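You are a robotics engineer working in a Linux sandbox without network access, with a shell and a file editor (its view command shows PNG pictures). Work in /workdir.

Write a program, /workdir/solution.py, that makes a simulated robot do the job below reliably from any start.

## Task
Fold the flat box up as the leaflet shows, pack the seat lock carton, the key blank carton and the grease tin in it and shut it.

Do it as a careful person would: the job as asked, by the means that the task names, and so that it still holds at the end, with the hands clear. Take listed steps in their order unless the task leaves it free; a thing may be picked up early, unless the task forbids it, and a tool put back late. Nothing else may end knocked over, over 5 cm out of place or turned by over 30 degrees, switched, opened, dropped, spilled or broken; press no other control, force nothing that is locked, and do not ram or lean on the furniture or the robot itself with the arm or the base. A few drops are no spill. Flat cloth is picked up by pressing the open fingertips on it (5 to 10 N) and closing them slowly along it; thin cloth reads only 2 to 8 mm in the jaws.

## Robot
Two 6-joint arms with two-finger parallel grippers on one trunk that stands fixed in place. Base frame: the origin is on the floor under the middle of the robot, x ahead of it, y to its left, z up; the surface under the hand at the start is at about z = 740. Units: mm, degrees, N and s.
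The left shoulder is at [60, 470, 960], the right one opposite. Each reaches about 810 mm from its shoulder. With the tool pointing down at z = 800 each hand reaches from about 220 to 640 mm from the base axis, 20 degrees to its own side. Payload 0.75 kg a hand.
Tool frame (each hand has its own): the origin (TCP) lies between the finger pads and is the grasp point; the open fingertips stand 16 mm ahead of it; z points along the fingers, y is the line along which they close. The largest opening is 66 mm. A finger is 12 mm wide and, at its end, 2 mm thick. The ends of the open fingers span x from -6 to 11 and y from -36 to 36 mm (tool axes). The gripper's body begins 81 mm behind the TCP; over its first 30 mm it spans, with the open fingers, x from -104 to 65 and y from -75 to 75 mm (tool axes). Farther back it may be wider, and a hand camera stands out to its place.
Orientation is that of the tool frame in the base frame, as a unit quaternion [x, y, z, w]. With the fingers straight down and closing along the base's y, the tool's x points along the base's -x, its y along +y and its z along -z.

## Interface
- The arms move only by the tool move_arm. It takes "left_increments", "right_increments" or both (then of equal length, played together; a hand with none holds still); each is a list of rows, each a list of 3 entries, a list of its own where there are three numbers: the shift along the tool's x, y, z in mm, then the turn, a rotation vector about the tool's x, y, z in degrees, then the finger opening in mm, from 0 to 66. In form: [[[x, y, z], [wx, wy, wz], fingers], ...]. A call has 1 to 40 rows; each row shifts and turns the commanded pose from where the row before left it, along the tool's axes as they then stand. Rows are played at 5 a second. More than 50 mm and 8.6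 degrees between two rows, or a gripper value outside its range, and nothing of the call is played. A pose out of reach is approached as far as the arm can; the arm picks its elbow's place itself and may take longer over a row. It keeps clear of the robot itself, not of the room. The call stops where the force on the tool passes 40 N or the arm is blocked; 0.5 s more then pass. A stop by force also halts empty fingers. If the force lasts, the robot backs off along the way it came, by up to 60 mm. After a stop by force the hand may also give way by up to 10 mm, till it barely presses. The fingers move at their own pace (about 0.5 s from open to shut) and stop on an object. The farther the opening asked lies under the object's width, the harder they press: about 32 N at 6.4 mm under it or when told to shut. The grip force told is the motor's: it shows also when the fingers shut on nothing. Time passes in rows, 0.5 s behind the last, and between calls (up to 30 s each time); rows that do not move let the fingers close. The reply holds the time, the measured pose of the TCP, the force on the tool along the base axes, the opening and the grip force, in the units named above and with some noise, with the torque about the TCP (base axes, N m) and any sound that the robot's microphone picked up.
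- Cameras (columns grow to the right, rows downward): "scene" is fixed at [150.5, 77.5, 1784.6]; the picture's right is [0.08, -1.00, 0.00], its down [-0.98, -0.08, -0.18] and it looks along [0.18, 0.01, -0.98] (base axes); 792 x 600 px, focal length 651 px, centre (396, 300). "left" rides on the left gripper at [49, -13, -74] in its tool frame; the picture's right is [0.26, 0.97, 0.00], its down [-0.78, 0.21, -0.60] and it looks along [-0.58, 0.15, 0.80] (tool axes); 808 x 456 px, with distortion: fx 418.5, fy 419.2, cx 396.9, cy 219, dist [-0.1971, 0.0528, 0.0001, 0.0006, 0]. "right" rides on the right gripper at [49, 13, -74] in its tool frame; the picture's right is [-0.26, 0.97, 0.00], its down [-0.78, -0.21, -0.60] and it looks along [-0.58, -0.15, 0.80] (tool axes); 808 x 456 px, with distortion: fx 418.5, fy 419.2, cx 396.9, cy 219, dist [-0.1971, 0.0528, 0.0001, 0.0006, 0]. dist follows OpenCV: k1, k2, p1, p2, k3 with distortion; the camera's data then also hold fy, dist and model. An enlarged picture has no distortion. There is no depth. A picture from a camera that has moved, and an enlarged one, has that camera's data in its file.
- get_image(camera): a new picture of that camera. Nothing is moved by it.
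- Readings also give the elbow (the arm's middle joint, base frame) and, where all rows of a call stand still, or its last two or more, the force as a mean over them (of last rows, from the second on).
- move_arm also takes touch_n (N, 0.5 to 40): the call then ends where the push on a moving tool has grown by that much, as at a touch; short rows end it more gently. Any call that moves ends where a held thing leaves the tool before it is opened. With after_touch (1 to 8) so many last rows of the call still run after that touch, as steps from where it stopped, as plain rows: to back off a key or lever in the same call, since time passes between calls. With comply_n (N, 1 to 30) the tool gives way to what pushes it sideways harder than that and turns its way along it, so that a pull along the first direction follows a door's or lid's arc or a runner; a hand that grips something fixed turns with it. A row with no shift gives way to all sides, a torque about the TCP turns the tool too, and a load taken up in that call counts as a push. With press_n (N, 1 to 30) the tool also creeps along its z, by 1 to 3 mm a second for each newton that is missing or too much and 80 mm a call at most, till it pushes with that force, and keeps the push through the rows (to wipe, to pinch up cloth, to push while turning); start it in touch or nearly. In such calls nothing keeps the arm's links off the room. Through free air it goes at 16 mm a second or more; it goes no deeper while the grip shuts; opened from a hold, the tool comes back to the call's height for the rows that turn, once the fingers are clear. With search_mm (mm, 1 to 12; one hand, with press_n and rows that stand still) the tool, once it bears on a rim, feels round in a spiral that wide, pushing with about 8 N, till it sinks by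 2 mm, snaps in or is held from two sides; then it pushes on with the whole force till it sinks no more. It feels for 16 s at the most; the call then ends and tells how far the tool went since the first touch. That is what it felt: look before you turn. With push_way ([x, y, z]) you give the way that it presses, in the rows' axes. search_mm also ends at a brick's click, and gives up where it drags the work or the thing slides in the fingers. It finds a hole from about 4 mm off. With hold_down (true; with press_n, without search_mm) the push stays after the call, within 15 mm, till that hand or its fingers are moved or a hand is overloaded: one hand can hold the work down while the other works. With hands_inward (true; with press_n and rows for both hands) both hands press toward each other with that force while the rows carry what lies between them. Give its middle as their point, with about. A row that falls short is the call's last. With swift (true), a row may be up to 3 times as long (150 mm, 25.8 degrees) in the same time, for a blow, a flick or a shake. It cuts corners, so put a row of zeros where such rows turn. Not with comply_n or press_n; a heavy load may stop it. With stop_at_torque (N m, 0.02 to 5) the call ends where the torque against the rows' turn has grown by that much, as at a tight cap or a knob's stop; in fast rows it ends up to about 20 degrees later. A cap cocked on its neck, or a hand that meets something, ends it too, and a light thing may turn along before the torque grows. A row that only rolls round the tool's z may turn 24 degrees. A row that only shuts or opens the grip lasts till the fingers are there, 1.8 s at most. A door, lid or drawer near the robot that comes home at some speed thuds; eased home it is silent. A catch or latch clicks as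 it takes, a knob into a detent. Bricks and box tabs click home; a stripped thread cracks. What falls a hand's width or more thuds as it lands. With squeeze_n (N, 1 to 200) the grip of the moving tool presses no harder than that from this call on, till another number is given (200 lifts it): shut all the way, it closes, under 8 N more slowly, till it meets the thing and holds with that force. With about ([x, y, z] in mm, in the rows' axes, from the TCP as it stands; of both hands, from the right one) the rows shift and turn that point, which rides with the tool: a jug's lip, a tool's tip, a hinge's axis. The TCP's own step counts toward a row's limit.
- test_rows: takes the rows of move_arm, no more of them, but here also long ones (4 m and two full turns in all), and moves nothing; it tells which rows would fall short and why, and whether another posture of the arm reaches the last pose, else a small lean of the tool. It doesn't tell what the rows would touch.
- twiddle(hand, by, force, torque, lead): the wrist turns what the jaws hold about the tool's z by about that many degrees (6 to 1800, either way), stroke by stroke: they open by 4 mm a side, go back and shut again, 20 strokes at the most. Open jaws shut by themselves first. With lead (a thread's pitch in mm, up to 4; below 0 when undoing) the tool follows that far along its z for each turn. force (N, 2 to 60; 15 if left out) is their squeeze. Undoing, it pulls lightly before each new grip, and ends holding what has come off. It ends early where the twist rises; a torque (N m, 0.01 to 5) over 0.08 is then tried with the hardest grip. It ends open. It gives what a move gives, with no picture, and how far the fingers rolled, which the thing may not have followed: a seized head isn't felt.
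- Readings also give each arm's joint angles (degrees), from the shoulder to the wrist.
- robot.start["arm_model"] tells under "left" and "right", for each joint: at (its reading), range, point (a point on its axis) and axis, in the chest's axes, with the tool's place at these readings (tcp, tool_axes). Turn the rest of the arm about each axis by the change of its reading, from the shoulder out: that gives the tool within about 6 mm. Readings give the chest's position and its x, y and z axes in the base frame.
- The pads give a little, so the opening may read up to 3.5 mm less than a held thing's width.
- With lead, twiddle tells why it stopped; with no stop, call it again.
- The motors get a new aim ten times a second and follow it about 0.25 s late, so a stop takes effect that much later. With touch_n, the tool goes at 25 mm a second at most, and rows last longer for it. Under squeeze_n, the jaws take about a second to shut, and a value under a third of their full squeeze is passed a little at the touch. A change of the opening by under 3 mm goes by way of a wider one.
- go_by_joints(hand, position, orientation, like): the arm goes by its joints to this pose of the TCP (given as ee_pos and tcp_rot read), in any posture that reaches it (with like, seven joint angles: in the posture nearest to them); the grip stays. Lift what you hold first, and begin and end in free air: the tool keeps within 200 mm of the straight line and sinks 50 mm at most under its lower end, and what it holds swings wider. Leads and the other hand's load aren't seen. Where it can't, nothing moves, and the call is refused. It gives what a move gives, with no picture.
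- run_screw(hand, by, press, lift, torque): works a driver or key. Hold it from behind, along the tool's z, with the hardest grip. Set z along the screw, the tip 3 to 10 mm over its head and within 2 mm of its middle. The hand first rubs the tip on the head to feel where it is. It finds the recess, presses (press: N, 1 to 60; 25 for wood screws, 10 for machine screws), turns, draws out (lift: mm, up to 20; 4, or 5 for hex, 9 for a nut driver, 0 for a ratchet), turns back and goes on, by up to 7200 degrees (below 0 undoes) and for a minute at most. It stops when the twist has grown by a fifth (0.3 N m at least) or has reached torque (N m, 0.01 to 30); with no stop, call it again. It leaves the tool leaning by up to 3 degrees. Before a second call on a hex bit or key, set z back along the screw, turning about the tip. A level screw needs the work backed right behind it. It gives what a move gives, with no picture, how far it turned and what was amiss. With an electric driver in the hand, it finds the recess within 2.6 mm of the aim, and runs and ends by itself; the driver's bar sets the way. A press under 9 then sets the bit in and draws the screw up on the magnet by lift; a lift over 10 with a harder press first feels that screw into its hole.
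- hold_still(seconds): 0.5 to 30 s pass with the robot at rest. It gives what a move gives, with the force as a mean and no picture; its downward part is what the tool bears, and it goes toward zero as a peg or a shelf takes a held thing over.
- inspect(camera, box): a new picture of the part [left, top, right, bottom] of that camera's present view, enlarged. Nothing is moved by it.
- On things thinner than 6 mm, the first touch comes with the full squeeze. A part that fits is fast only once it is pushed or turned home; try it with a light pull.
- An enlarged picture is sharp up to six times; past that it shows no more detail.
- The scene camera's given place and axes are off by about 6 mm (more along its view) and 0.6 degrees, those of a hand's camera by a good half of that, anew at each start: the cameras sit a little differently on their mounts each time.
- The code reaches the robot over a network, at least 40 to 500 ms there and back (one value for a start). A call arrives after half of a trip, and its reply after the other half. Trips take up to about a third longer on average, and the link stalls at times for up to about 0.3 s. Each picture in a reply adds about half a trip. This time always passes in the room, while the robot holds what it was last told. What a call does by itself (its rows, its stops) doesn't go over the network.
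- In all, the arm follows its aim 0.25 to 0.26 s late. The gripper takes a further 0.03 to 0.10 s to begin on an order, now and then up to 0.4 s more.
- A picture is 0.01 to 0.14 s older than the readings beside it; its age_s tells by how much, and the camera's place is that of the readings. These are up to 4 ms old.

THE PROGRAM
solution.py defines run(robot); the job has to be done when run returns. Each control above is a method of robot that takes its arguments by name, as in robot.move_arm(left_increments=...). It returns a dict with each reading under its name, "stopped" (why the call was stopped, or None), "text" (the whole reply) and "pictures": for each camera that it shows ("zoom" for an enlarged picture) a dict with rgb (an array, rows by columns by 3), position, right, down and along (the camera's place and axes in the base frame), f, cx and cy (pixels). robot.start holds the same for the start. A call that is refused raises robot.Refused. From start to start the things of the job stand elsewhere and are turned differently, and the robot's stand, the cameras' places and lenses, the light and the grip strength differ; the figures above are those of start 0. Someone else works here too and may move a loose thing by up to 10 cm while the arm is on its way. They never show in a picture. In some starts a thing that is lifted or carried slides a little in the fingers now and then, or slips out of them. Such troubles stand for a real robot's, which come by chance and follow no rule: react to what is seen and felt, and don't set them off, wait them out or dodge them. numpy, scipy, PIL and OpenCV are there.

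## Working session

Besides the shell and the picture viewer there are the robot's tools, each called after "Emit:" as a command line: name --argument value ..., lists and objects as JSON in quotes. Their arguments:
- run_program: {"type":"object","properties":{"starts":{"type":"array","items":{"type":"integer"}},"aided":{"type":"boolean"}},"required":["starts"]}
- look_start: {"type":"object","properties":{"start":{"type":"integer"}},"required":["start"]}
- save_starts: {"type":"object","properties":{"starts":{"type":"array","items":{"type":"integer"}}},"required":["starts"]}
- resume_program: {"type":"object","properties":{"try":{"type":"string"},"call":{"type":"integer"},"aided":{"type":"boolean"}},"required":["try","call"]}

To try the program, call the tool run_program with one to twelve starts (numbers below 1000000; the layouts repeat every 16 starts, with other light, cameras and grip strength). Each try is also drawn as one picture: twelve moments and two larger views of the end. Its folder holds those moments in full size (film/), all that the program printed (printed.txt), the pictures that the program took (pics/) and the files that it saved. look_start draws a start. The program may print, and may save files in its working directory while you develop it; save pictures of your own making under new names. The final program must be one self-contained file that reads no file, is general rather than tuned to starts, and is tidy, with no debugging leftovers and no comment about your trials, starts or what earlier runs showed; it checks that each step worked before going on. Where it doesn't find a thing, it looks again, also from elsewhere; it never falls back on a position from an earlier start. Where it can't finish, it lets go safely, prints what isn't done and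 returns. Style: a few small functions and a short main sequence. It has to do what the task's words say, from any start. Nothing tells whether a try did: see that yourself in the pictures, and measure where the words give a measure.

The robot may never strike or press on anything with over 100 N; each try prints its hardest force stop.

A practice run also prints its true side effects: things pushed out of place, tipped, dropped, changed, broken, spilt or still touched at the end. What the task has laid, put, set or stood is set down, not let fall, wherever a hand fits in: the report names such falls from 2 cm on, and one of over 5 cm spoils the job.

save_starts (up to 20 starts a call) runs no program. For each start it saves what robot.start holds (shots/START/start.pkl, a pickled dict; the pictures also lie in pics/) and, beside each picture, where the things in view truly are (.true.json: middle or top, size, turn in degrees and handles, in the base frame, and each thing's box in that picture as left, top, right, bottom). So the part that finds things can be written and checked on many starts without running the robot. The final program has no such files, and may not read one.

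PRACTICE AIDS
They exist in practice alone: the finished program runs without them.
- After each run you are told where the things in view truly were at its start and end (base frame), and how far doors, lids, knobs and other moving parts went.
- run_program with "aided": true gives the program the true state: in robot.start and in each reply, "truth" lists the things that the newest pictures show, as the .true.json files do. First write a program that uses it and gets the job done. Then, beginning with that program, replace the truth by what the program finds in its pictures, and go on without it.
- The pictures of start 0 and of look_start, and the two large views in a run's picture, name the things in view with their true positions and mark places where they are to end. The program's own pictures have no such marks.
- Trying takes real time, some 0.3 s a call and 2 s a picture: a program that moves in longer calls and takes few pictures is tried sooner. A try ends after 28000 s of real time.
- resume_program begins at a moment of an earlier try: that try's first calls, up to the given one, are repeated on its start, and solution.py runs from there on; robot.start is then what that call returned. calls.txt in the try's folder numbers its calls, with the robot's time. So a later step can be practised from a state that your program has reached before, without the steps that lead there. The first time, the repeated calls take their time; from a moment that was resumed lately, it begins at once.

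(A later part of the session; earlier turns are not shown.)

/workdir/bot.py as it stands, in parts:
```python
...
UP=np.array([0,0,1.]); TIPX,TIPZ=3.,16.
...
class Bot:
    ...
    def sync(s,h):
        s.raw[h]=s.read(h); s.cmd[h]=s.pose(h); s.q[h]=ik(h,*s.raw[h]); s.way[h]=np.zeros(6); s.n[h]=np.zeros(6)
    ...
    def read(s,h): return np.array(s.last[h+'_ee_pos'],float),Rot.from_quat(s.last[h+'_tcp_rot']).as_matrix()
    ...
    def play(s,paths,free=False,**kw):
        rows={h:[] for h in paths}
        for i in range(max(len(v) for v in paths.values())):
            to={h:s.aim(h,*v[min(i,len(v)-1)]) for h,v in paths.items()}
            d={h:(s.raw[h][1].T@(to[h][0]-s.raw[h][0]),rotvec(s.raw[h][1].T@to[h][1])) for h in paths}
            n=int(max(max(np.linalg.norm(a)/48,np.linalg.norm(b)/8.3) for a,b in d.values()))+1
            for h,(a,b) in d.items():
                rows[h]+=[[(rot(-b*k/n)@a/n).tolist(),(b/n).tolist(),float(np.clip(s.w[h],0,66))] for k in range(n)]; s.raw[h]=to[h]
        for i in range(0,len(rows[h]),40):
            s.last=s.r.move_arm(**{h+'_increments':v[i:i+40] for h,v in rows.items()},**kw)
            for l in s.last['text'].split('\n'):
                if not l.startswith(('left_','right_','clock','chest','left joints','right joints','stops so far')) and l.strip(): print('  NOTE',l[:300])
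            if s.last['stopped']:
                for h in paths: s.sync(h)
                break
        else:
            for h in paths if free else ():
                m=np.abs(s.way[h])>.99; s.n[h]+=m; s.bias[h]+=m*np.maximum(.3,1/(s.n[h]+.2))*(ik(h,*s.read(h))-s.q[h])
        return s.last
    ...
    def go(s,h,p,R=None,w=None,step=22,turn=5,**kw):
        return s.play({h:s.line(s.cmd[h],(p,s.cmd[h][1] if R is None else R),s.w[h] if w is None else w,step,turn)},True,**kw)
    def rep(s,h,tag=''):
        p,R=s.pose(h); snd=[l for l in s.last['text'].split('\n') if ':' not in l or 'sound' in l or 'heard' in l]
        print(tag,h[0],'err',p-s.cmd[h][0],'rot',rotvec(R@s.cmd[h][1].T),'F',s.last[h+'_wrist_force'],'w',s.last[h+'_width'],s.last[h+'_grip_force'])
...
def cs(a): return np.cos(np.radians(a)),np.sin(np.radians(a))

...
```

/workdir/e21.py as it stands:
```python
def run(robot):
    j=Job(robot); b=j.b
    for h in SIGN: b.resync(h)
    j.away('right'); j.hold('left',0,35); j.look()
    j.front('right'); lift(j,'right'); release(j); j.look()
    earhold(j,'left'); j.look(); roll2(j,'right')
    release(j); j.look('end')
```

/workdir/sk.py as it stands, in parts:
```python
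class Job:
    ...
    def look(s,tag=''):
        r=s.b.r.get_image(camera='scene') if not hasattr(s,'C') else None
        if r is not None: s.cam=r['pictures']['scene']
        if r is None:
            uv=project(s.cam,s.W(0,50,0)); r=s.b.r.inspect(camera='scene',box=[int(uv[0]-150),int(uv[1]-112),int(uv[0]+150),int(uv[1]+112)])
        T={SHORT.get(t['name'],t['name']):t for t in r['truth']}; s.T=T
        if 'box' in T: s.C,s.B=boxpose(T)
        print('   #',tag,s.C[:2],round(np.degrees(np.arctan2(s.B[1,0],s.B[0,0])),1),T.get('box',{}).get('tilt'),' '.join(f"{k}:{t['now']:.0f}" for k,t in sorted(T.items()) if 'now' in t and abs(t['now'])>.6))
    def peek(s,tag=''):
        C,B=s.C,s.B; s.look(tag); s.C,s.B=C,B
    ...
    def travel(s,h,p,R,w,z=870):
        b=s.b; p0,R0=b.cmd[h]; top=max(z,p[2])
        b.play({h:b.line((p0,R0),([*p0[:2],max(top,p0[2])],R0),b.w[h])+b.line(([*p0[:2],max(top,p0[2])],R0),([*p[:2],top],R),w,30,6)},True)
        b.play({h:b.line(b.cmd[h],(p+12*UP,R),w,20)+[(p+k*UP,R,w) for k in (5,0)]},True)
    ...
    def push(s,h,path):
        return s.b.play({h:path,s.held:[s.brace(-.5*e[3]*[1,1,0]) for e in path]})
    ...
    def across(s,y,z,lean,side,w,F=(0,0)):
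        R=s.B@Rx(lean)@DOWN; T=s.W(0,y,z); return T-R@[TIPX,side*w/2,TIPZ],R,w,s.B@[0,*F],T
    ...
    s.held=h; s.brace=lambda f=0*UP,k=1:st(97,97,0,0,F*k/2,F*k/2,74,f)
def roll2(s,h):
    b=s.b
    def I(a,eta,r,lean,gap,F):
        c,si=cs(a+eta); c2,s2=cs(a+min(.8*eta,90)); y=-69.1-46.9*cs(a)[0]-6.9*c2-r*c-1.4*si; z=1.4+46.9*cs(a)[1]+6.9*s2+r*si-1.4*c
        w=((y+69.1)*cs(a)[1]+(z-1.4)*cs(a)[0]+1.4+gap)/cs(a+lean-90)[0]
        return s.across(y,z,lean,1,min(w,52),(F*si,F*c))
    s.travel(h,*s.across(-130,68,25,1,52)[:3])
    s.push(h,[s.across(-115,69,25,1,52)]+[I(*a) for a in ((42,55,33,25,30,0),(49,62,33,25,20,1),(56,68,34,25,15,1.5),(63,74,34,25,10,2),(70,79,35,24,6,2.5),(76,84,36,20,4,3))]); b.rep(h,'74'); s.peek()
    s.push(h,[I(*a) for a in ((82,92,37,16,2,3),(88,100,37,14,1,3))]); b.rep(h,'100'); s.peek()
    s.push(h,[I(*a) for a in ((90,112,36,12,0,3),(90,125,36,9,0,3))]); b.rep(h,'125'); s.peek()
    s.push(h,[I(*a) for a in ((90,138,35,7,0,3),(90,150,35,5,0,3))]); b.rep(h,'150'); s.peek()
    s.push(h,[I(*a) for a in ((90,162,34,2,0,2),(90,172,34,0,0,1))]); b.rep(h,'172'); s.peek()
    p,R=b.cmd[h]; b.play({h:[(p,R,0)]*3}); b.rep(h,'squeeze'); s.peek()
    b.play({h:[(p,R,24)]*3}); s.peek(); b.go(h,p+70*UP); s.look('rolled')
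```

Emit:
resume_program --try "026_start0" --call 84 --aided true

```text
start 0: the program ran to its end; ended at 205 s after 73 calls; force stops 0; side effects: none; picture: runs/042_start0/film.png
truly, at the start (base frame, mm): flat box middle [374.0, 86.0, 741.0], turned 9.0 degrees; seat lock carton middle [328.0, -274.0, 751.0], turned -96.0 degrees; flat box inside top [374.0, 88.0, 743.0], turned 9.0 degrees; key blank carton middle [487.0, -122.0, 749.0], turned 166.0 degrees; grease tin middle [358.0, 450.0, 750.0], turned -23.0 degrees; flat box inner wall middle [397.0, -58.0, 741.0], turned to 0.0 degrees (shut 90.0, open 0.0); flat box wall top middle [393.0, -32.0, 741.0], turned to -0.0 degrees (shut 90.0, open 0.0); flat box left front ear middle [285.0, -24.0, 741.0], turned to -0.0 degrees (shut 90.0, open 0.0); flat box front wall middle [389.0, -5.0, 741.0], turned to -0.0 degrees (shut 90.0, open 0.0); flat box lid middle [345.0, 264.0, 741.0], turned to 0.0 degrees (shut 90.0, open 0.0); flat box back wall middle [359.0, 178.0, 741.0], turned to -0.0 degrees (shut 90.0, open 0.0); flat box left side middle [270.0, 70.0, 741.0], turned to -0.0 degrees (shut 90.0, open 0.0); flat box right front ear middle [493.0, 9.0, 741.0], turned to -0.0 degrees (shut 90.0, open 0.0); flat box right lid wing middle [438.0, 282.0, 741.0], turned to 0.0 degrees (shut 90.0, open 0.0); flat box left lid wing middle [251.0, 252.0, 741.0], turned to 0.0 degrees (shut 90.0, open 0.0); flat box right back ear middle [463.0, 194.0, 741.0], turned to 0.0 degrees (shut 90.0, open 0.0)
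truly, at the end (base frame, mm): flat box middle [407.0, 4.0, 742.0], turned 7.0 degrees; seat lock carton middle [328.0, -274.0, 751.0], turned -96.0 degrees; flat box inside top [407.0, 6.0, 743.0], turned 7.0 degrees; key blank carton middle [498.0, -154.0, 749.0], turned -154.0 degrees; flat box inner wall middle [417.0, -79.0, 799.0], turned to 32.3 degrees (shut 90.0, open 0.0); flat box wall top middle [419.0, -95.0, 780.0], turned to 54.4 degrees (shut 90.0, open 0.0); flat box front wall middle [418.0, -81.0, 759.0], turned to 47.3 degrees (shut 90.0, open 0.0); flat box right front ear middle [479.0, -63.0, 773.0], turned to 70.2 degrees (shut 90.0, open 0.0); flat box left front ear middle [354.0, -78.0, 773.0], turned to 71.4 degrees (shut 90.0, open 0.0); flat box right back ear middle [465.0, 90.0, 771.0], turned to 60.4 degrees (shut 90.0, open 0.0); flat box left back ear middle [330.0, 75.0, 771.0], turned to 57.2 degrees (shut 90.0, open 0.0); flat box right side middle [496.0, 15.0, 764.0], turned to 70.4 degrees (shut 90.0, open 0.0); flat box back wall middle [396.0, 96.0, 742.0], turned to -0.0 degrees (shut 90.0, open 0.0); flat box left side middle [319.0, -7.0, 764.0], turned to 70.9 degrees (shut 90.0, open 0.0); flat box lid middle [385.0, 183.0, 742.0], turned to 0.1 degrees (shut 90.0, open 0.0); flat box right lid wing middle [479.0, 197.0, 742.0], turned to 0.3 degrees (shut 90.0, open 0.0)
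truly, parts that move: flat box inner wall turns from 90 (shut) to 0 (open) degrees: 0 at the start, 0 to 62.2 on the way, 32.3 at the end; flat box wall top turns from 90 (shut) to 0 (open) degrees: -0 at the start, -0 to 109.2 on the way, 54.4 at the end; flat box left front ear turns from 90 (shut) to 0 (open) degrees: -0 at the start, -0 to 120.8 on the way, 71.4 at the end; flat box front wall turns from 90 (shut) to 0 (open) degrees: -0 at the start, -0 to 99.4 on the way, 47.3 at the end; flat box lid turns from 90 (shut) to 0 (open) degrees: 0 at the start, -0.2 to 0.1 on the way, 0.1 at the end; flat box back wall turns from 90 (shut) to 0 (open) degrees: -0 at the start, -0 to 3.6 on the way, -0 at the end; flat box left side turns from 90 (shut) to 0 (open) degrees: -0 at the start, -0 to 90.4 on the way, 70.9 at the end; flat box right front ear turns from 90 (shut) to 0 (open) degrees: -0 at the start, -0 to 120.8 on the way, 70.2 at the end
1.4] rot [ 0.1 -0.2  0.1] F [-5.8, 3.6, 6.8] w 65.9 0.0
   #  [397.4  21. ] 4.3 0 bear+:69 bear-:66 fear+:69 fear-:86 front:46 inner:10 side+:66 side-:89 top:43
touch l err [0.6 0.8 0.7] rot [-0.1 -1.6 -0.6] F [-5.4, 4.7, 13.5] w 65.5 0.1
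   #  [398.1  20. ] 4.1 0 bear+:68 bear-:67 fear+:69 fear-:85 front:46 inner:10 side+:68 side-:88 top:43
two l err [4.4 4.3 0.8] rot [ 0.  -1.3  0.3] F [2.4, 0.7, 12.3] w 45.1 0.0
   #  [401.3  16.9] 6.2 1 back:1 bear+:64 bear-:66 fear+:83 fear-:78 front:42 inner:10 side+:86 side-:82 top:43
full l err [4.9 3.  2.2] rot [-0.1 -0.7  0.3] F [-6.6, 8.1, 15.9] w 28.5 0.0
   #  [404.   11.6] 6.8 1 back:2 bear+:65 bear-:66 fear+:88 fear-:83 front:41 inner:10 side+:92 side-:87 top:43
   #  [404.   11.6] 6.8 1 back:2 bear+:65 bear-:66 fear+:88 fear-:83 front:41 inner:10 side+:92 side-:87 top:43
74 r err [-0.  -0.7 -3.4] rot [-0.1  0.1 -0. ] F [-9.1, -9.2, 2.4] w 47.4 0.0
   #  [404.7  10.9] 7.0 1 back:1 bear+:65 bear-:66 fear+:89 fear-:89 front:82 inner:13 side+:92 side-:87 top:71
100 r err [ 2.8 -3.8 -3.1] rot [-0.1  0.2  0.1] F [-8.4, -9.7, 4.5] w 47.4 0.1
   #  [404.8  10.6] 6.9 0 bear+:65 bear-:65 fear+:90 fear-:91 front:87 inner:22 side+:92 side-:88 top:85
125 r err [ 3.3 -2.5  0.1] rot [-0.  -0.2 -0.3] F [-7.7, -8.3, 5.9] w 39.6 0.5
   #  [405.   10.6] 6.8 0 bear+:65 bear-:65 fear+:90 fear-:90 front:88 inner:30 side+:92 side-:90 top:97
  NOTE stopped in row 2 (right hand): the held thing left the tool; the commanded pose is now the measured one
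150 r err [0. 0. 0.] rot [0. 0. 0.] F [0.8, 0.6, -0.6] w 27.4 2.0
   #  [405.   10.6] 6.8 0 bear+:66 bear-:65 fear+:90 fear-:90 front:88 inner:49 side+:92 side-:90 top:98
172 r err [ 5.4  3.8 13.3] rot [ 0.8 -0.8  0. ] F [-11.2, -13.2, 3.2] w 19.2 19.4
   #  [406.6  10.6] 7.2 4 back:4 bear+:67 bear-:65 fear+:90 fear-:90 front:89 inner:62 side+:91 side-:90 top:97
squeeze r err [ 5.7  3.9 12.8] rot [ 0.9 -0.9  0.1] F [3.2, 1.7, 5.2] w 18.9 31.9
   #  [407.  11.] 7.6 3 back:3 bear+:67 bear-:65 fear+:90 fear-:90 front:89 inner:62 side+:91 side-:90 top:97
   #  [407.1  11.1] 7.6 0 bear+:65 bear-:62 fear+:90 fear-:90 front:89 inner:52 side+:92 side-:90 top:93
  NOTE stopped in row 4 (right hand): the held thing left the tool; the commanded pose is now the measured one
   # rolled [407.2   4.1] 7.0 2 back:2 bear+:60 bear-:56 fear+:85 fear-:84 front:48 inner:32 side+:88 side-:87 top:54
   # end [407.2   3.9] 7.0 0 bear+:60 bear-:57 fear+:70 fear-:71 front:47 inner:32 side+:70 side-:71 top:54
```

```bash
cd /workdir
python - <<'E'
s=open('bot.py').read()
s=s.replace("for h in paths: s.sync(h)\n","for h in paths: s.sync(h); s.bias[h]=np.zeros(6)\n")
open('bot.py','w').write(s)
s=open('sk.py').read()
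a=s.index("def roll2")
s=s[:a]+'''def roll2(s,h):
    b=s.b
    def I(a,eta,r,lean,gap,F,up=0):
        c,si=cs(a+eta); c2,s2=cs(a+min(.8*eta,90)); y=-69.1-46.9*cs(a)[0]-6.9*c2-r*c-1.4*si; z=1.4+46.9*cs(a)[1]+6.9*s2+r*si-1.4*c+up
        w=((y+69.1)*cs(a)[1]+(z-1.4)*cs(a)[0]+1.4)/cs(a+lean-90)[0]
        if lean<5:
            d=np.array([-70.5-y,48.5-z]); cl,sl=cs(lean); w=max(w,-d@[cl,sl]-.096*max(0,d@[-sl,cl]))
        return s.across(y,z,lean,1,min(w+gap,52),(F*si,F*c))
    s.travel(h,*s.across(-130,68,25,1,52)[:3])
    s.push(h,[s.across(-115,69,25,1,52)]+[I(*a) for a in ((42,55,33,25,30,0),(49,62,33,25,20,1),(56,68,34,25,15,1.5),(63,74,34,25,10,2),(70,79,35,24,6,2.5),(76,84,36,20,4,3))]); b.rep(h,'74'); s.peek()
    s.push(h,[I(*a) for a in ((82,92,37,14,3,3),(88,100,37,8,2,3))]); b.rep(h,'100'); s.peek()
    b.play({h:[I(*a) for a in ((90,112,36,3,0,3),(90,125,36,-2,-1,3))]}); b.rep(h,'125'); s.peek()
    b.play({h:[I(*a) for a in ((90,138,36,-8,-1,2),(90,152,37,-14,-1,1))]}); b.rep(h,'150'); s.peek()
    b.play({h:[I(*a) for a in ((90,160,37,-16,-2,0,1),(90,168,37,-16,-3,0,2))]}); b.rep(h,'168'); s.peek()
    b.play({h:[I(*a) for a in ((90,175,37,-16,-3,0,2),(90,182,37,-16,-3,0,2))]}); b.rep(h,'182'); s.peek()
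    b.play({h:[I(*a) for a in ((90,182,37,-8,-3,0,0),(90,182,37,0,-3,0,-3))]}); b.rep(h,'drop'); s.peek()
    p,R=b.cmd[h]; b.play({h:[(p,R,24)]*3}); s.peek(); b.go(h,p+70*UP); s.look('rolled')
'''
open('sk.py','w').write(s)
E
./mk sk.py e21.py
```

```text
(no output)
```

Emit:
resume_program --try "026_start0" --call 84 --aided true

```text
start 0: the program crashed; ended at 195 s after 62 calls; force stops 0; side effects: spares box front is still touched; spares box inner is still touched; spares box right back ear is still touched; spares box left back ear is still touched; picture: runs/043_start0/film.png
truly, at the start (base frame, mm): flat box middle [374.0, 86.0, 741.0], turned 9.0 degrees; seat lock carton middle [328.0, -274.0, 751.0], turned -96.0 degrees; flat box inside top [374.0, 88.0, 743.0], turned 9.0 degrees; key blank carton middle [487.0, -122.0, 749.0], turned 166.0 degrees; grease tin middle [358.0, 450.0, 750.0], turned -23.0 degrees; flat box inner wall middle [397.0, -58.0, 741.0], turned to 0.0 degrees (shut 90.0, open 0.0); flat box wall top middle [393.0, -32.0, 741.0], turned to -0.0 degrees (shut 90.0, open 0.0); flat box left front ear middle [285.0, -24.0, 741.0], turned to -0.0 degrees (shut 90.0, open 0.0); flat box front wall middle [389.0, -5.0, 741.0], turned to -0.0 degrees (shut 90.0, open 0.0); flat box lid middle [345.0, 264.0, 741.0], turned to 0.0 degrees (shut 90.0, open 0.0); flat box back wall middle [359.0, 178.0, 741.0], turned to -0.0 degrees (shut 90.0, open 0.0); flat box left side middle [270.0, 70.0, 741.0], turned to -0.0 degrees (shut 90.0, open 0.0); flat box right front ear middle [493.0, 9.0, 741.0], turned to -0.0 degrees (shut 90.0, open 0.0); flat box right lid wing middle [438.0, 282.0, 741.0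], turned to 0.0 degrees (shut 90.0, open 0.0); flat box left lid wing middle [251.0, 252.0, 741.0], turned to 0.0 degrees (shut 90.0, open 0.0); flat box right back ear middle [463.0, 194.0, 741.0], turned to 0.0 degrees (shut 90.0, open 0.0)
truly, at the end (base frame, mm): flat box middle [404.0, 10.0, 741.0], turned 6.0 degrees; flat box inside top [404.0, 12.0, 743.0], turned 6.0 degrees; key blank carton middle [498.0, -154.0, 749.0], turned -154.0 degrees; flat box wall top middle [412.0, -56.0, 788.0], turned to 98.0 degrees (shut 90.0, open 0.0); flat box inner wall middle [410.0, -40.0, 769.0], turned to 48.2 degrees (shut 90.0, open 0.0); flat box front wall middle [412.0, -59.0, 765.0], turned to 88.4 degrees (shut 90.0, open 0.0); flat box right front ear middle [463.0, -50.0, 764.0], turned to 89.6 degrees (shut 90.0, open 0.0); flat box back wall middle [394.0, 102.0, 742.0], turned to 0.2 degrees (shut 90.0, open 0.0); flat box right back ear middle [452.0, 92.0, 764.0], turned to 66.7 degrees (shut 90.0, open 0.0); flat box left back ear middle [339.0, 80.0, 765.0], turned to 65.8 degrees (shut 90.0, open 0.0); flat box right side middle [485.0, 19.0, 765.0], turned to 91.7 degrees (shut 90.0, open 0.0); flat box left side middle [323.0, 1.0, 765.0], turned to 90.2 degrees (shut 90.0, open 0.0); flat box lid middle [384.0, 189.0, 742.0], turned to -0.2 degrees (shut 90.0, open 0.0); flat box right lid wing middle [478.0, 203.0, 742.0], turned to 0.3 degrees (shut 90.0, open 0.0); flat box left lid wing middle [290.0, 182.0, 742.0], turned to 0.5 degrees (shut 90.0, open 0.0); flat box lid flap middle [375.0, 272.0, 742.0], turned to 0.1 degrees (shut 90.0, open 0.0)
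truly, parts that move: flat box inner wall turns from 90 (shut) to 0 (open) degrees: 0 at the start, 0 to 48.2 on the way, 48.2 at the end; flat box wall top turns from 90 (shut) to 0 (open) degrees: -0 at the start, -0 to 110.9 on the way, 98 at the end; flat box left front ear turns from 90 (shut) to 0 (open) degrees: -0 at the start, -0 to 125.5 on the way, 89.5 at the end; flat box front wall turns from 90 (shut) to 0 (open) degrees: -0 at the start, -0 to 101 on the way, 88.4 at the end; flat box lid turns from 90 (shut) to 0 (open) degrees: 0 at the start, -0.2 to 0 on the way, -0.2 at the end; flat box back wall turns from 90 (shut) to 0 (open) degrees: -0 at the start, -0 to 1.8 on the way, 0.2 at the end; flat box left side turns from 90 (shut) to 0 (open) degrees: -0 at the start, -0 to 90.2 on the way, 90.2 at the end; flat box right front ear turns from 90 (shut) to 0 (open) degrees: -0 at the start, -0 to 125.5 on the way, 89.6 at the end
-2.4, 3.6, 10.7] w 65.5 0.2
   #  [397.6  19. ] 3.7 0 bear+:69 bear-:68 fear+:69 fear-:83 front:46 inner:8 side+:67 side-:85 top:43
two l err [5.1 4.4 1.5] rot [-0.1 -1.   0.2] F [-1.6, 3.0, 13.6] w 44.8 0.1
   #  [399.9  17. ] 5.1 0 bear+:64 bear-:67 fear+:82 fear-:76 front:44 inner:8 side+:85 side-:80 top:43
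full l err [5.5 2.5 2.4] rot [-0.2 -0.7  0.5] F [-7.5, 8.7, 17.0] w 28.5 0.1
   #  [403.3  10.9] 6.2 2 back:2 bear+:65 bear-:67 fear+:88 fear-:82 front:42 inner:8 side+:92 side-:86 top:43
   #  [403.3  10.9] 6.2 2 back:2 bear+:65 bear-:67 fear+:88 fear-:82 front:42 inner:8 side+:92 side-:86 top:43
74 r err [-0.1  0.  -2.9] rot [-0.2 -0.   0.1] F [-7.7, -9.4, 2.9] w 47.4 0.1
   #  [403.8  10.2] 6.3 1 back:1 bear+:64 bear-:67 fear+:89 fear-:89 front:83 inner:11 side+:92 side-:86 top:72
100 r err [ 2.7 -2.6 -2.4] rot [-0.2  0.  -0.3] F [-8.4, -10.5, 4.8] w 47.4 0.1
   #  [404.   10.1] 6.4 0 bear+:65 bear-:66 fear+:90 fear-:91 front:88 inner:20 side+:92 side-:88 top:85
125 r err [ 4.1 -2.8  1.2] rot [ 0.1 -0.5 -0.4] F [-9.7, -12.0, 7.1] w 37.7 0.2
   #  [404.1  10.1] 6.3 0 bear+:66 bear-:66 fear+:90 fear-:90 front:88 inner:28 side+:92 side-:90 top:98
150 r err [ 4.8 -0.9  6.3] rot [ 0.4 -0.5 -0. ] F [-11.3, -15.7, 8.6] w 30.7 3.8
   #  [404.1  10.2] 6.3 0 bear+:67 bear-:66 fear+:90 fear-:90 front:88 inner:48 side+:92 side-:90 top:98
Traceback (most recent call last):
  File "solution.py", line 301, in run
    earhold(j,'left'); j.look(); roll2(j,'right')
                                 ~~~~~^^^^^^^^^^^
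  File "solution.py", line 292, in roll2
    b.play({h:[I(*a) for a in ((90,160,37,-16,-2,0,1),(90,168,37,-16,-3,0,2))]}); b.rep(h,'168'); s.peek()
    ~~~~~~^^^^^^^^^^^^^^^^^^^^^^^^^^^^^^^^^^^^^^^^^^^^^^^^^^^^^^^^^^^^^^^^^^^^^^
  File "solution.py", line 108, in play
    to={h:s.aim(h,*v[min(i,len(v)-1)]) for h,v in paths.items()}
          ~~~~~^^^^^^^^^^^^^^^^^^^^^^^
  File "solution.py", line 100, in aim
    if min((q-LIM[:,0]).min(),(LIM[:,1]-q).min())<4 or np.abs(q-s.q[h]).max()>60: raise ValueError(f'limit {h} {q} {s.q[h]}')
                                                                                  ^^^^^^^^^^^^^^^^^^^^^^^^^^^^^^^^^^^^^^^^^^^
ValueError: limit right [53.3 67.2 33.3 -9.7 93.  49.6] [53.  65.2 36.6 -8.4 90.2 49.5]
```

```bash
cd /workdir && sed -i 's/(LIM\[:,1\]-q).min())<4/(LIM[:,1]-q).min())<1.5/' bot.py && sed -i 's/(90,152,37,-14,-1,1)/(90,152,37,-12,-1,1)/; s/37,-16,/37,-12,/g' sk.py && ./mk sk.py e21.py
```

```text
(no output)
```

Emit:
resume_program --try "026_start0" --call 84 --aided true

```text
start 0: the program ran to its end; ended at 205 s after 75 calls; force stops 0; side effects: none; picture: runs/044_start0/film.png
truly, at the start (base frame, mm): flat box middle [374.0, 86.0, 741.0], turned 9.0 degrees; seat lock carton middle [328.0, -274.0, 751.0], turned -96.0 degrees; flat box inside top [374.0, 88.0, 743.0], turned 9.0 degrees; key blank carton middle [487.0, -122.0, 749.0], turned 166.0 degrees; grease tin middle [358.0, 450.0, 750.0], turned -23.0 degrees; flat box inner wall middle [397.0, -58.0, 741.0], turned to 0.0 degrees (shut 90.0, open 0.0); flat box wall top middle [393.0, -32.0, 741.0], turned to -0.0 degrees (shut 90.0, open 0.0); flat box left front ear middle [285.0, -24.0, 741.0], turned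 to -0.0 degrees (shut 90.0, open 0.0); flat box front wall middle [389.0, -5.0, 741.0], turned to -0.0 degrees (shut 90.0, open 0.0); flat box lid middle [345.0, 264.0, 741.0], turned to 0.0 degrees (shut 90.0, open 0.0); flat box back wall middle [359.0, 178.0, 741.0], turned to -0.0 degrees (shut 90.0, open 0.0); flat box left side middle [270.0, 70.0, 741.0], turned to -0.0 degrees (shut 90.0, open 0.0); flat box right front ear middle [493.0, 9.0, 741.0], turned to -0.0 degrees (shut 90.0, open 0.0); flat box right lid wing middle [438.0, 282.0, 741.0], turned to 0.0 degrees (shut 90.0, open 0.0); flat box left lid wing middle [251.0, 252.0, 741.0], turned to 0.0 degrees (shut 90.0, open 0.0); flat box right back ear middle [463.0, 194.0, 741.0], turned to 0.0 degrees (shut 90.0, open 0.0)
truly, at the end (base frame, mm): flat box middle [404.0, 9.0, 742.0], turned 6.0 degrees; seat lock carton middle [328.0, -274.0, 751.0], turned -96.0 degrees; flat box inside top [404.0, 10.0, 743.0], turned 6.0 degrees; key blank carton middle [498.0, -154.0, 749.0], turned -154.0 degrees; grease tin middle [358.0, 450.0, 750.0], turned -23.0 degrees; flat box inner wall middle [413.0, -73.0, 800.0], turned to 32.2 degrees (shut 90.0, open 0.0); flat box wall top middle [414.0, -90.0, 780.0], turned to 54.3 degrees (shut 90.0, open 0.0); flat box front wall middle [413.0, -76.0, 759.0], turned to 48.2 degrees (shut 90.0, open 0.0); flat box right front ear middle [475.0, -60.0, 773.0], turned to 70.7 degrees (shut 90.0, open 0.0); flat box left front ear middle [349.0, -72.0, 773.0], turned to 71.4 degrees (shut 90.0, open 0.0); flat box left back ear middle [330.0, 78.0, 772.0], turned to 65.3 degrees (shut 90.0, open 0.0); flat box right back ear middle [462.0, 91.0, 772.0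], turned to 67.1 degrees (shut 90.0, open 0.0); flat box back wall middle [395.0, 101.0, 741.0], turned to -0.0 degrees (shut 90.0, open 0.0); flat box right side middle [493.0, 18.0, 764.0], turned to 70.4 degrees (shut 90.0, open 0.0); flat box left side middle [315.0, 0.0, 764.0], turned to 70.9 degrees (shut 90.0, open 0.0); flat box lid middle [386.0, 188.0, 742.0], turned to 0.0 degrees (shut 90.0, open 0.0)
truly, parts that move: flat box inner wall turns from 90 (shut) to 0 (open) degrees: 0 at the start, 0 to 61.3 on the way, 32.2 at the end; flat box wall top turns from 90 (shut) to 0 (open) degrees: -0 at the start, -0 to 109.2 on the way, 54.3 at the end; flat box left front ear turns from 90 (shut) to 0 (open) degrees: -0 at the start, -0 to 124.2 on the way, 71.4 at the end; flat box front wall turns from 90 (shut) to 0 (open) degrees: -0 at the start, -0 to 100.4 on the way, 48.2 at the end; flat box lid turns from 90 (shut) to 0 (open) degrees: 0 at the start, -0.2 to 0 on the way, 0 at the end; flat box back wall turns from 90 (shut) to 0 (open) degrees: -0 at the start, -0 to 6 on the way, -0 at the end; flat box left side turns from 90 (shut) to 0 (open) degrees: -0 at the start, -0 to 90.3 on the way, 70.9 at the end; flat box right front ear turns from 90 (shut) to 0 (open) degrees: -0 at the start, -0 to 124.2 on the way, 70.7 at the end
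inner:10 side+:66 side-:69 top:42
one l err [ 1.1  2.  -0.7] rot [ 0.1 -0.2  0.3] F [-5.5, 4.3, 6.5] w 65.9 0.0
   #  [397.2  20.8] 4.0 0 bear+:69 bear-:68 fear+:69 fear-:84 front:46 inner:10 side+:66 side-:86 top:42
touch l err [0.  0.9 1.3] rot [-0.1 -1.  -0.8] F [-8.8, 7.3, 13.7] w 65.5 0.0
   #  [398.1  20. ] 4.1 0 bear+:69 bear-:68 fear+:69 fear-:82 front:46 inner:10 side+:67 side-:85 top:42
two l err [5.2 4.4 1.7] rot [-0.  -1.6 -0.1] F [4.0, -0.2, 12.3] w 44.8 0.1
   #  [400.1  17.7] 5.4 0 bear+:66 bear-:68 fear+:80 fear-:76 front:43 inner:10 side+:84 side-:80 top:42
full l err [4.8 1.7 3.4] rot [-0.2 -0.5  0.5] F [-6.3, 8.8, 16.9] w 28.1 0.0
   #  [402.   13.4] 5.9 0 back:1 bear+:68 bear-:70 fear+:88 fear-:81 front:41 inner:10 side+:92 side-:85 top:42
   #  [402.   13.4] 5.9 0 back:1 bear+:68 bear-:70 fear+:88 fear-:81 front:41 inner:10 side+:92 side-:85 top:42
74 r err [-0.4 -0.6 -2.9] rot [-0.1  0.2  0.3] F [-8.6, -8.4, 3.0] w 47.4 0.1
   #  [402.7  12.4] 6.0 0 bear+:67 bear-:69 fear+:89 fear-:88 front:80 inner:14 side+:92 side-:86 top:70
100 r err [ 1.9 -2.6 -1.9] rot [-0.3 -0.1 -0.2] F [-8.3, -10.7, 3.3] w 47.4 0.0
   #  [403.  12.] 5.8 0 bear+:68 bear-:69 fear+:90 fear-:92 front:88 inner:24 side+:92 side-:88 top:81
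125 r err [ 3.9 -2.6  0.4] rot [-0.  -0.2 -0.3] F [-9.7, -11.4, 5.3] w 37.7 0.4
   #  [403.  12.] 5.8 0 bear+:69 bear-:68 fear+:90 fear-:91 front:89 inner:28 side+:92 side-:90 top:98
150 r err [ 4.8 -0.5  6.4] rot [ 0.3 -0.3 -0.4] F [-11.5, -15.6, 9.0] w 30.3 3.1
   #  [403.   12.4] 5.9 0 bear+:69 bear-:69 fear+:90 fear-:90 front:89 inner:47 side+:92 side-:90 top:98
168 r err [6.  1.  9.5] rot [ 0.6 -0.6 -0.4] F [12.5, 16.3, 0.7] w 21.8 18.3
   #  [403.8  12.9] 6.3 0 bear+:70 bear-:69 fear+:90 fear-:90 front:90 inner:58 side+:92 side-:90 top:98
182 r err [ 5.3  5.2 12.9] rot [ 1.7 -0.8 -0.2] F [13.4, 16.8, 0.4] w 20.7 28.4
   #  [403.7  12.6] 6.2 0 bear+:70 bear-:69 fear+:90 fear-:90 front:90 inner:60 side+:92 side-:90 top:96
drop r err [ 5.7  3.  19.7] rot [ 1.4 -0.9 -0.5] F [4.4, 5.2, 10.3] w 16.6 27.9
   #  [403.7  12.6] 6.2 0 bear+:70 bear-:69 fear+:90 fear-:90 front:90 inner:61 side+:92 side-:90 top:96
   #  [403.9  12.6] 6.0 0 bear+:70 bear-:69 fear+:90 fear-:90 front:88 inner:49 side+:92 side-:90 top:96
   # rolled [404.    9.2] 5.8 6 back:6 bear+:70 bear-:68 fear+:88 fear-:87 front:59 inner:33 side+:90 side-:88 top:60
   # end [404.    8.6] 5.9 0 bear+:67 bear-:65 fear+:71 fear-:71 front:48 inner:32 side+:70 side-:71 top:54
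```

```bash
cd /workdir && python - <<'E'
s=open('sk.py').read()
a=s.index("    b.play({h:[I(*a) for a in ((90,138")
s=s[:a]+'''    def J(y,z,lean,gap,F):
        d=np.array([-70.5-y,48.5-z]); cl,sl=cs(lean); return s.across(y,z,lean,1,-d@[cl,sl]-.096*d@[-sl,cl]+gap,(0,-F))
    b.play({h:[J(*a) for a in ((-33,19,-6,-1,5),(-33,12,-9,-1,6),(-33,5,-10,-1,6),(-33,2.8,-10,-1,6))]}); b.rep(h,'down'); s.peek()
    b.play({h:[J(*a) for a in ((-39,2.8,-10,-1,4),(-45,2.8,-10,-1,4))]}); b.rep(h,'45'); s.peek()
    b.play({h:[J(*a) for a in ((-50,2.8,-10,-2,4),(-55,2.8,-10,-2,4))]}); b.rep(h,'55'); s.peek()
    b.play({h:[J(*a) for a in ((-60,2.8,-9,-3,4),(-63,2.8,-8,-4,4))]}); b.rep(h,'63'); s.peek()
    p,R=b.cmd[h]; b.play({h:[(p,R,24)]*3}); s.peek(); b.go(h,p+70*UP); s.look('rolled')
'''
open('sk.py','w').write(s)
E
./mk sk.py e21.py
```

```text
(no output)
```

Emit:
resume_program --try "026_start0" --call 84 --aided true

```text
start 0: the program ran to its end; ended at 206 s after 75 calls; force stops 1, the hardest at 40 N; side effects: spares box front is still touched; spares box roll is still touched; spares box inner is still touched; picture: runs/045_start0/film.png
truly, at the start (base frame, mm): flat box middle [374.0, 86.0, 741.0], turned 9.0 degrees; seat lock carton middle [328.0, -274.0, 751.0], turned -96.0 degrees; flat box inside top [374.0, 88.0, 743.0], turned 9.0 degrees; key blank carton middle [487.0, -122.0, 749.0], turned 166.0 degrees; grease tin middle [358.0, 450.0, 750.0], turned -23.0 degrees; flat box inner wall middle [397.0, -58.0, 741.0], turned to 0.0 degrees (shut 90.0, open 0.0); flat box wall top middle [393.0, -32.0, 741.0], turned to -0.0 degrees (shut 90.0, open 0.0); flat box left front ear middle [285.0, -24.0, 741.0],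 turned to -0.0 degrees (shut 90.0, open 0.0); flat box front wall middle [389.0, -5.0, 741.0], turned to -0.0 degrees (shut 90.0, open 0.0); flat box lid middle [345.0, 264.0, 741.0], turned to 0.0 degrees (shut 90.0, open 0.0); flat box back wall middle [359.0, 178.0, 741.0], turned to -0.0 degrees (shut 90.0, open 0.0); flat box left side middle [270.0, 70.0, 741.0], turned to -0.0 degrees (shut 90.0, open 0.0); flat box right front ear middle [493.0, 9.0, 741.0], turned to -0.0 degrees (shut 90.0, open 0.0); flat box right lid wing middle [438.0, 282.0, 741.0], turned to 0.0 degrees (shut 90.0, open 0.0); flat box left lid wing middle [251.0, 252.0, 741.0], turned to 0.0 degrees (shut 90.0, open 0.0); flat box right back ear middle [463.0, 194.0, 741.0], turned to 0.0 degrees (shut 90.0, open 0.0)
truly, at the end (base frame, mm): flat box middle [398.0, 6.0, 750.0], turned 6.0 degrees; seat lock carton middle [328.0, -274.0, 751.0], turned -96.0 degrees; flat box inside top [398.0, 8.0, 752.0], turned 6.0 degrees; key blank carton middle [498.0, -154.0, 749.0], turned -154.0 degrees; grease tin middle [358.0, 450.0, 750.0], turned -23.0 degrees; flat box inner wall middle [403.0, -47.0, 794.0], turned to 120.7 degrees (shut 90.0, open 0.0); flat box front wall middle [405.0, -65.0, 777.0], turned to 82.6 degrees (shut 90.0, open 0.0); flat box wall top middle [405.0, -67.0, 804.0], turned to 8.1 degrees (shut 90.0, open 0.0); flat box right front ear middle [457.0, -54.0, 778.0], turned to 89.1 degrees (shut 90.0, open 0.0); flat box left front ear middle [352.0, -64.0, 777.0], turned to 89.1 degrees (shut 90.0, open 0.0); flat box right side middle [479.0, 15.0, 775.0], turned to 89.3 degrees (shut 90.0, open 0.0); flat box left back ear middle [333.0, 77.0, 770.0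], turned to 65.7 degrees (shut 90.0, open 0.0); flat box left side middle [317.0, -1.0, 773.0], turned to 89.4 degrees (shut 90.0, open 0.0); flat box right back ear middle [448.0, 89.0, 771.0], turned to 65.9 degrees (shut 90.0, open 0.0); flat box back wall middle [389.0, 98.0, 747.0], turned to 1.0 degrees (shut 90.0, open 0.0); flat box lid middle [380.0, 185.0, 745.0], turned to 0.2 degrees (shut 90.0, open 0.0)
truly, parts that move: flat box inner wall turns from 90 (shut) to 0 (open) degrees: 0 at the start, 0 to 141.9 on the way, 120.7 at the end; flat box wall top turns from 90 (shut) to 0 (open) degrees: -0 at the start, -0 to 110.9 on the way, 8.1 at the end; flat box left front ear turns from 90 (shut) to 0 (open) degrees: -0 at the start, -0 to 120.3 on the way, 89.1 at the end; flat box front wall turns from 90 (shut) to 0 (open) degrees: -0 at the start, -0 to 99.2 on the way, 82.6 at the end; flat box lid turns from 90 (shut) to 0 (open) degrees: 0 at the start, -0.2 to 0.2 on the way, 0.2 at the end; flat box back wall turns from 90 (shut) to 0 (open) degrees: -0 at the start, -0 to 2.6 on the way, 1 at the end; flat box left side turns from 90 (shut) to 0 (open) degrees: -0 at the start, -0 to 90.2 on the way, 89.4 at the end; flat box right front ear turns from 90 (shut) to 0 (open) degrees: -0 at the start, -0 to 120.3 on the way, 89.1 at the end
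ner:8 side+:66 side-:88 top:44
touch l err [-0.1  0.6  1.1] rot [-0.1 -1.4 -0.9] F [-7.7, 6.6, 13.6] w 65.1 0.0
   #  [398.2  20. ] 4.1 0 bear+:70 bear-:68 fear+:69 fear-:84 front:46 inner:8 side+:68 side-:87 top:44
two l err [4.5 3.7 1.6] rot [-0.  -1.6 -0.1] F [1.9, 1.2, 13.0] w 44.8 0.0
   #  [400.8  17.9] 5.8 0 bear+:66 bear-:67 fear+:81 fear-:77 front:42 inner:8 side+:85 side-:81 top:44
full l err [4.7 2.  3.6] rot [-0.3 -0.6  0.2] F [-7.0, 8.0, 17.3] w 28.1 0.0
   #  [402.2  14.4] 6.1 0 back:1 bear+:68 bear-:70 fear+:88 fear-:82 front:40 inner:8 side+:92 side-:86 top:44
   #  [402.3  14.1] 6.2 0 back:1 bear+:68 bear-:70 fear+:88 fear-:82 front:40 inner:8 side+:92 side-:86 top:44
74 r err [-0.5 -0.1 -2.4] rot [-0.4  0.4 -0.2] F [-9.0, -9.4, 2.2] w 47.4 0.0
   #  [403.   13.1] 6.0 0 bear+:68 bear-:70 fear+:89 fear-:88 front:81 inner:11 side+:92 side-:86 top:71
100 r err [ 2.1 -2.2 -2.1] rot [-0.3  0.  -0.2] F [-8.5, -10.5, 4.7] w 47.4 0.1
   #  [403.3  12.9] 6.2 0 bear+:69 bear-:70 fear+:90 fear-:91 front:87 inner:19 side+:92 side-:88 top:85
125 r err [ 3.9 -3.2  2. ] rot [-0.  -0.1 -0.5] F [-10.0, -11.4, 6.1] w 37.7 0.3
   #  [403.3  12.9] 6.2 0 bear+:71 bear-:70 fear+:90 fear-:90 front:88 inner:27 side+:92 side-:90 top:98
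down r err [ 0.7 -1.7  0.4] rot [-0.4  0.1 -0.4] F [-12.5, -17.3, 11.4] w 41.4 5.6
   #  [403.3  12.9] 6.2 0 bear+:71 bear-:70 fear+:90 fear-:90 front:89 inner:36 side+:92 side-:90 top:97
45 r err [-0.4  3.4  1.8] rot [ 0.4 -0.3 -0.5] F [13.0, 17.3, -3.2] w 39.2 24.7
   #  [403.   12.6] 5.9 0 bear+:71 bear-:71 fear+:90 fear-:90 front:89 inner:56 side+:92 side-:90 top:81
55 r err [0.3 3.  2.8] rot [ 0.7 -0.4 -0.2] F [2.8, 3.6, -1.7] w 26.3 25.4
   #  [403.7  12.4] 6.2 1 back:1 bear+:72 bear-:71 fear+:90 fear-:90 front:90 inner:136 side+:92 side-:90 top:10
63 r err [-0.5  4.2  1.5] rot [ 0.5 -0.3 -0.8] F [13.9, 20.6, -4.2] w 24.4 26.8
   #  [403.   11.4] 5.9 0 bear+:71 bear-:70 fear+:90 fear-:90 front:90 inner:142 side+:92 side-:90 top:6
   #  [403.   10.7] 5.9 0 bear+:70 bear-:70 fear+:90 fear-:90 front:90 inner:142 side+:92 side-:90 top:6
  NOTE stopped in row 4 (right hand): the force on the tool passed its limit at 40 N (the readings are from after the stop); the commanded pose is now the measured one
   # rolled [399.7  -0.6] 6.2 3 back:3 bear+:66 bear-:66 fear+:89 fear-:89 front:83 inner:120 side+:91 side-:90 top:9
   # end [398.2   5.7] 5.6 3 back:1 bear+:66 bear-:66 fear+:89 fear-:89 front:83 inner:121 side+:89 side-:89 top:8
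```

```bash
cd /workdir && python - <<'E'
s=open('sk.py').read()
a=s.index("    b.play({h:[J(*a) for a in ((-33,19")
s=s[:a]+'''    b.play({h:[J(*a) for a in ((-37,24,-4,-1,5),(-41,20,-6,-1,7),(-44,17,-6,-1,8))]}); b.rep(h,'in'); s.peek()
    b.play({h:[J(*a) for a in ((-44,12,-6,-1,10),(-44,7,-6,-1,12),(-44,2.8,-6,-1,12))]}); b.rep(h,'down'); s.peek()
    b.play({h:[J(*a) for a in ((-48,2.8,-6,-1,6),(-52,2.8,-6,-1,4))]}); b.rep(h,'52'); s.peek()
    b.play({h:[J(*a) for a in ((-55,2.8,-6,-2,4),(-58,2.8,-6,-3,4))]}); b.rep(h,'58'); s.peek()
    b.play({h:[J(*a) for a in ((-63,2.8,-6,-4,4),)*2]}); b.rep(h,'63'); s.peek()
    b.play({h:[J(*a) for a in ((-60,2.8,-6,0,4),)*3]}); b.rep(h,'ease'); s.peek()
    b.play({h:[J(*a) for a in ((-56,2.8,-6,1,4),)*3]}); b.rep(h,'ease'); s.peek()
    p,R=b.cmd[h]; b.play({h:[(p,R,30)]*3}); s.peek(); b.go(h,p+70*UP); s.look('rolled')
'''
open('sk.py','w').write(s)
E
./mk sk.py e21.py
```

```text
(no output)
```

Emit:
resume_program --try "026_start0" --call 84 --aided true

```text
start 0: the program ran to its end; ended at 209 s after 81 calls; force stops 0; side effects: none; picture: runs/046_start0/film.png
truly, at the start (base frame, mm): flat box middle [374.0, 86.0, 741.0], turned 9.0 degrees; seat lock carton middle [328.0, -274.0, 751.0], turned -96.0 degrees; flat box inside top [374.0, 88.0, 743.0], turned 9.0 degrees; key blank carton middle [487.0, -122.0, 749.0], turned 166.0 degrees; grease tin middle [358.0, 450.0, 750.0], turned -23.0 degrees; flat box inner wall middle [397.0, -58.0, 741.0], turned to 0.0 degrees (shut 90.0, open 0.0); flat box wall top middle [393.0, -32.0, 741.0], turned to -0.0 degrees (shut 90.0, open 0.0); flat box left front ear middle [285.0, -24.0, 741.0], turned to -0.0 degrees (shut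 90.0, open 0.0); flat box front wall middle [389.0, -5.0, 741.0], turned to -0.0 degrees (shut 90.0, open 0.0); flat box lid middle [345.0, 264.0, 741.0], turned to 0.0 degrees (shut 90.0, open 0.0); flat box back wall middle [359.0, 178.0, 741.0], turned to -0.0 degrees (shut 90.0, open 0.0); flat box left side middle [270.0, 70.0, 741.0], turned to -0.0 degrees (shut 90.0, open 0.0); flat box right front ear middle [493.0, 9.0, 741.0], turned to -0.0 degrees (shut 90.0, open 0.0); flat box right lid wing middle [438.0, 282.0, 741.0], turned to 0.0 degrees (shut 90.0, open 0.0); flat box left lid wing middle [251.0, 252.0, 741.0], turned to 0.0 degrees (shut 90.0, open 0.0); flat box right back ear middle [463.0, 194.0, 741.0], turned to 0.0 degrees (shut 90.0, open 0.0)
truly, at the end (base frame, mm): flat box middle [405.0, 14.0, 742.0], turned 7.0 degrees; seat lock carton middle [328.0, -274.0, 751.0], turned -96.0 degrees; flat box inside top [405.0, 16.0, 743.0], turned 7.0 degrees; key blank carton middle [498.0, -154.0, 749.0], turned -154.0 degrees; flat box wall top middle [413.0, -51.0, 789.0], turned to 82.1 degrees (shut 90.0, open 0.0); flat box inner wall middle [413.0, -48.0, 766.0], turned to 97.0 degrees (shut 90.0, open 0.0); flat box front wall middle [413.0, -55.0, 765.0], turned to 89.4 degrees (shut 90.0, open 0.0); flat box right front ear middle [465.0, -45.0, 764.0], turned to 89.6 degrees (shut 90.0, open 0.0); flat box left back ear middle [340.0, 82.0, 765.0], turned to 68.8 degrees (shut 90.0, open 0.0); flat box left side middle [324.0, 5.0, 765.0], turned to 90.0 degrees (shut 90.0, open 0.0); flat box right back ear middle [453.0, 95.0, 764.0], turned to 69.6 degrees (shut 90.0, open 0.0); flat box right side middle [486.0, 24.0, 765.0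], turned to 91.0 degrees (shut 90.0, open 0.0); flat box back wall middle [395.0, 106.0, 742.0], turned to -0.0 degrees (shut 90.0, open 0.0); flat box lid middle [384.0, 193.0, 742.0], turned to 0.0 degrees (shut 90.0, open 0.0); flat box left lid wing middle [290.0, 185.0, 742.0], turned to 0.5 degrees (shut 90.0, open 0.0); flat box right lid wing middle [478.0, 207.0, 742.0], turned to 0.3 degrees (shut 90.0, open 0.0)
truly, parts that move: flat box inner wall turns from 90 (shut) to 0 (open) degrees: 0 at the start, 0 to 101.6 on the way, 97 at the end; flat box wall top turns from 90 (shut) to 0 (open) degrees: -0 at the start, -0 to 109.2 on the way, 82.1 at the end; flat box left front ear turns from 90 (shut) to 0 (open) degrees: -0 at the start, -0 to 116.3 on the way, 89.6 at the end; flat box front wall turns from 90 (shut) to 0 (open) degrees: -0 at the start, -0 to 97.9 on the way, 89.4 at the end; flat box lid turns from 90 (shut) to 0 (open) degrees: 0 at the start, -0.2 to 0.1 on the way, 0 at the end; flat box back wall turns from 90 (shut) to 0 (open) degrees: -0 at the start, -0 to 1.2 on the way, -0 at the end; flat box left side turns from 90 (shut) to 0 (open) degrees: -0 at the start, -0 to 90.3 on the way, 90 at the end; flat box right front ear turns from 90 (shut) to 0 (open) degrees: -0 at the start, -0 to 116.5 on the way, 89.6 at the end
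 5.7 1 back:1 bear+:67 bear-:68 fear+:88 fear-:81 front:39 inner:10 side+:92 side-:86 top:43
   #  [401.1  11.9] 5.7 1 back:1 bear+:67 bear-:68 fear+:88 fear-:81 front:39 inner:10 side+:92 side-:86 top:43
74 r err [ 0.1 -0.6 -3.2] rot [-0.4  0.4  0.1] F [-8.4, -8.3, 3.3] w 47.4 0.1
   #  [401.7  11. ] 5.7 1 back:1 bear+:67 bear-:68 fear+:89 fear-:88 front:80 inner:13 side+:92 side-:86 top:71
100 r err [ 2.1 -3.5 -1.9] rot [-0.3  0.1 -0.5] F [-8.5, -10.6, 4.2] w 47.4 0.2
   #  [402.   10.9] 5.8 0 bear+:68 bear-:67 fear+:90 fear-:90 front:86 inner:23 side+:92 side-:88 top:83
125 r err [ 3.8 -2.9  0.9] rot [-0.1 -0.4 -0.5] F [-9.0, -11.4, 5.5] w 37.7 1.2
   #  [402.  11.] 5.8 0 bear+:69 bear-:67 fear+:90 fear-:90 front:88 inner:30 side+:92 side-:90 top:97
in r err [ 0.4 -3.2 -6.2] rot [-0.6  0.2 -0.2] F [1.7, 3.5, 5.3] w 29.2 1.1
   #  [402.  11.] 5.8 0 bear+:70 bear-:68 fear+:90 fear-:90 front:89 inner:60 side+:92 side-:90 top:97
down r err [-2.6 -2.   0.3] rot [-0.7  0.2 -0.3] F [-1.1, -0.5, 22.6] w 27.0 6.1
   #  [402.   10.9] 5.8 0 bear+:70 bear-:67 fear+:90 fear-:90 front:89 inner:62 side+:92 side-:90 top:97
52 r err [-1.6 -0.8  0.7] rot [-0.5  0.2 -0. ] F [6.4, 8.7, -2.0] w 20.0 12.5
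   #  [403.   11.2] 5.9 0 bear+:70 bear-:67 fear+:90 fear-:90 front:90 inner:89 side+:92 side-:90 top:78
  NOTE stopped in row 2 (right hand): the held thing left the tool; the commanded pose is now the measured one
58 r err [0. 0. 0.] rot [0. 0. 0.] F [3.0, 1.9, -0.1] w 13.3 0.0
   #  [405.   11.9] 6.9 0 bear+:72 bear-:67 fear+:90 fear-:90 front:90 inner:100 side+:91 side-:90 top:78
63 r err [ 1.7 -1.4  1.3] rot [-0.2  0.1 -0. ] F [-10.7, -14.3, 11.0] w 8.9 25.0
   #  [405.   11.9] 6.9 0 bear+:72 bear-:67 fear+:90 fear-:90 front:90 inner:101 side+:91 side-:90 top:79
  NOTE heard: click, click
ease r err [ 0.6 -1.   0.3] rot [-0.   0.1 -0.1] F [10.5, 11.3, 4.1] w 9.6 7.5
   #  [404.8  11.9] 6.3 0 bear+:71 bear-:67 fear+:90 fear-:90 front:90 inner:98 side+:91 side-:90 top:82
ease r err [ 1.5 -2.5  0.5] rot [-0.1  0.2 -0.6] F [-5.9, -8.3, 6.6] w 15.2 0.1
   #  [405.   12.9] 6.5 0 bear+:72 bear-:68 fear+:90 fear-:90 front:90 inner:97 side+:91 side-:90 top:82
   #  [405.1  14.4] 6.6 0 bear+:73 bear-:69 fear+:90 fear-:90 front:89 inner:97 side+:91 side-:90 top:82
   # rolled [405.1  14.4] 6.6 0 bear+:73 bear-:69 fear+:90 fear-:90 front:89 inner:97 side+:91 side-:90 top:82
   # end [405.1  14.4] 6.6 0 bear+:70 bear-:69 fear+:90 fear-:90 front:89 inner:97 side+:91 side-:90 top:82
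```

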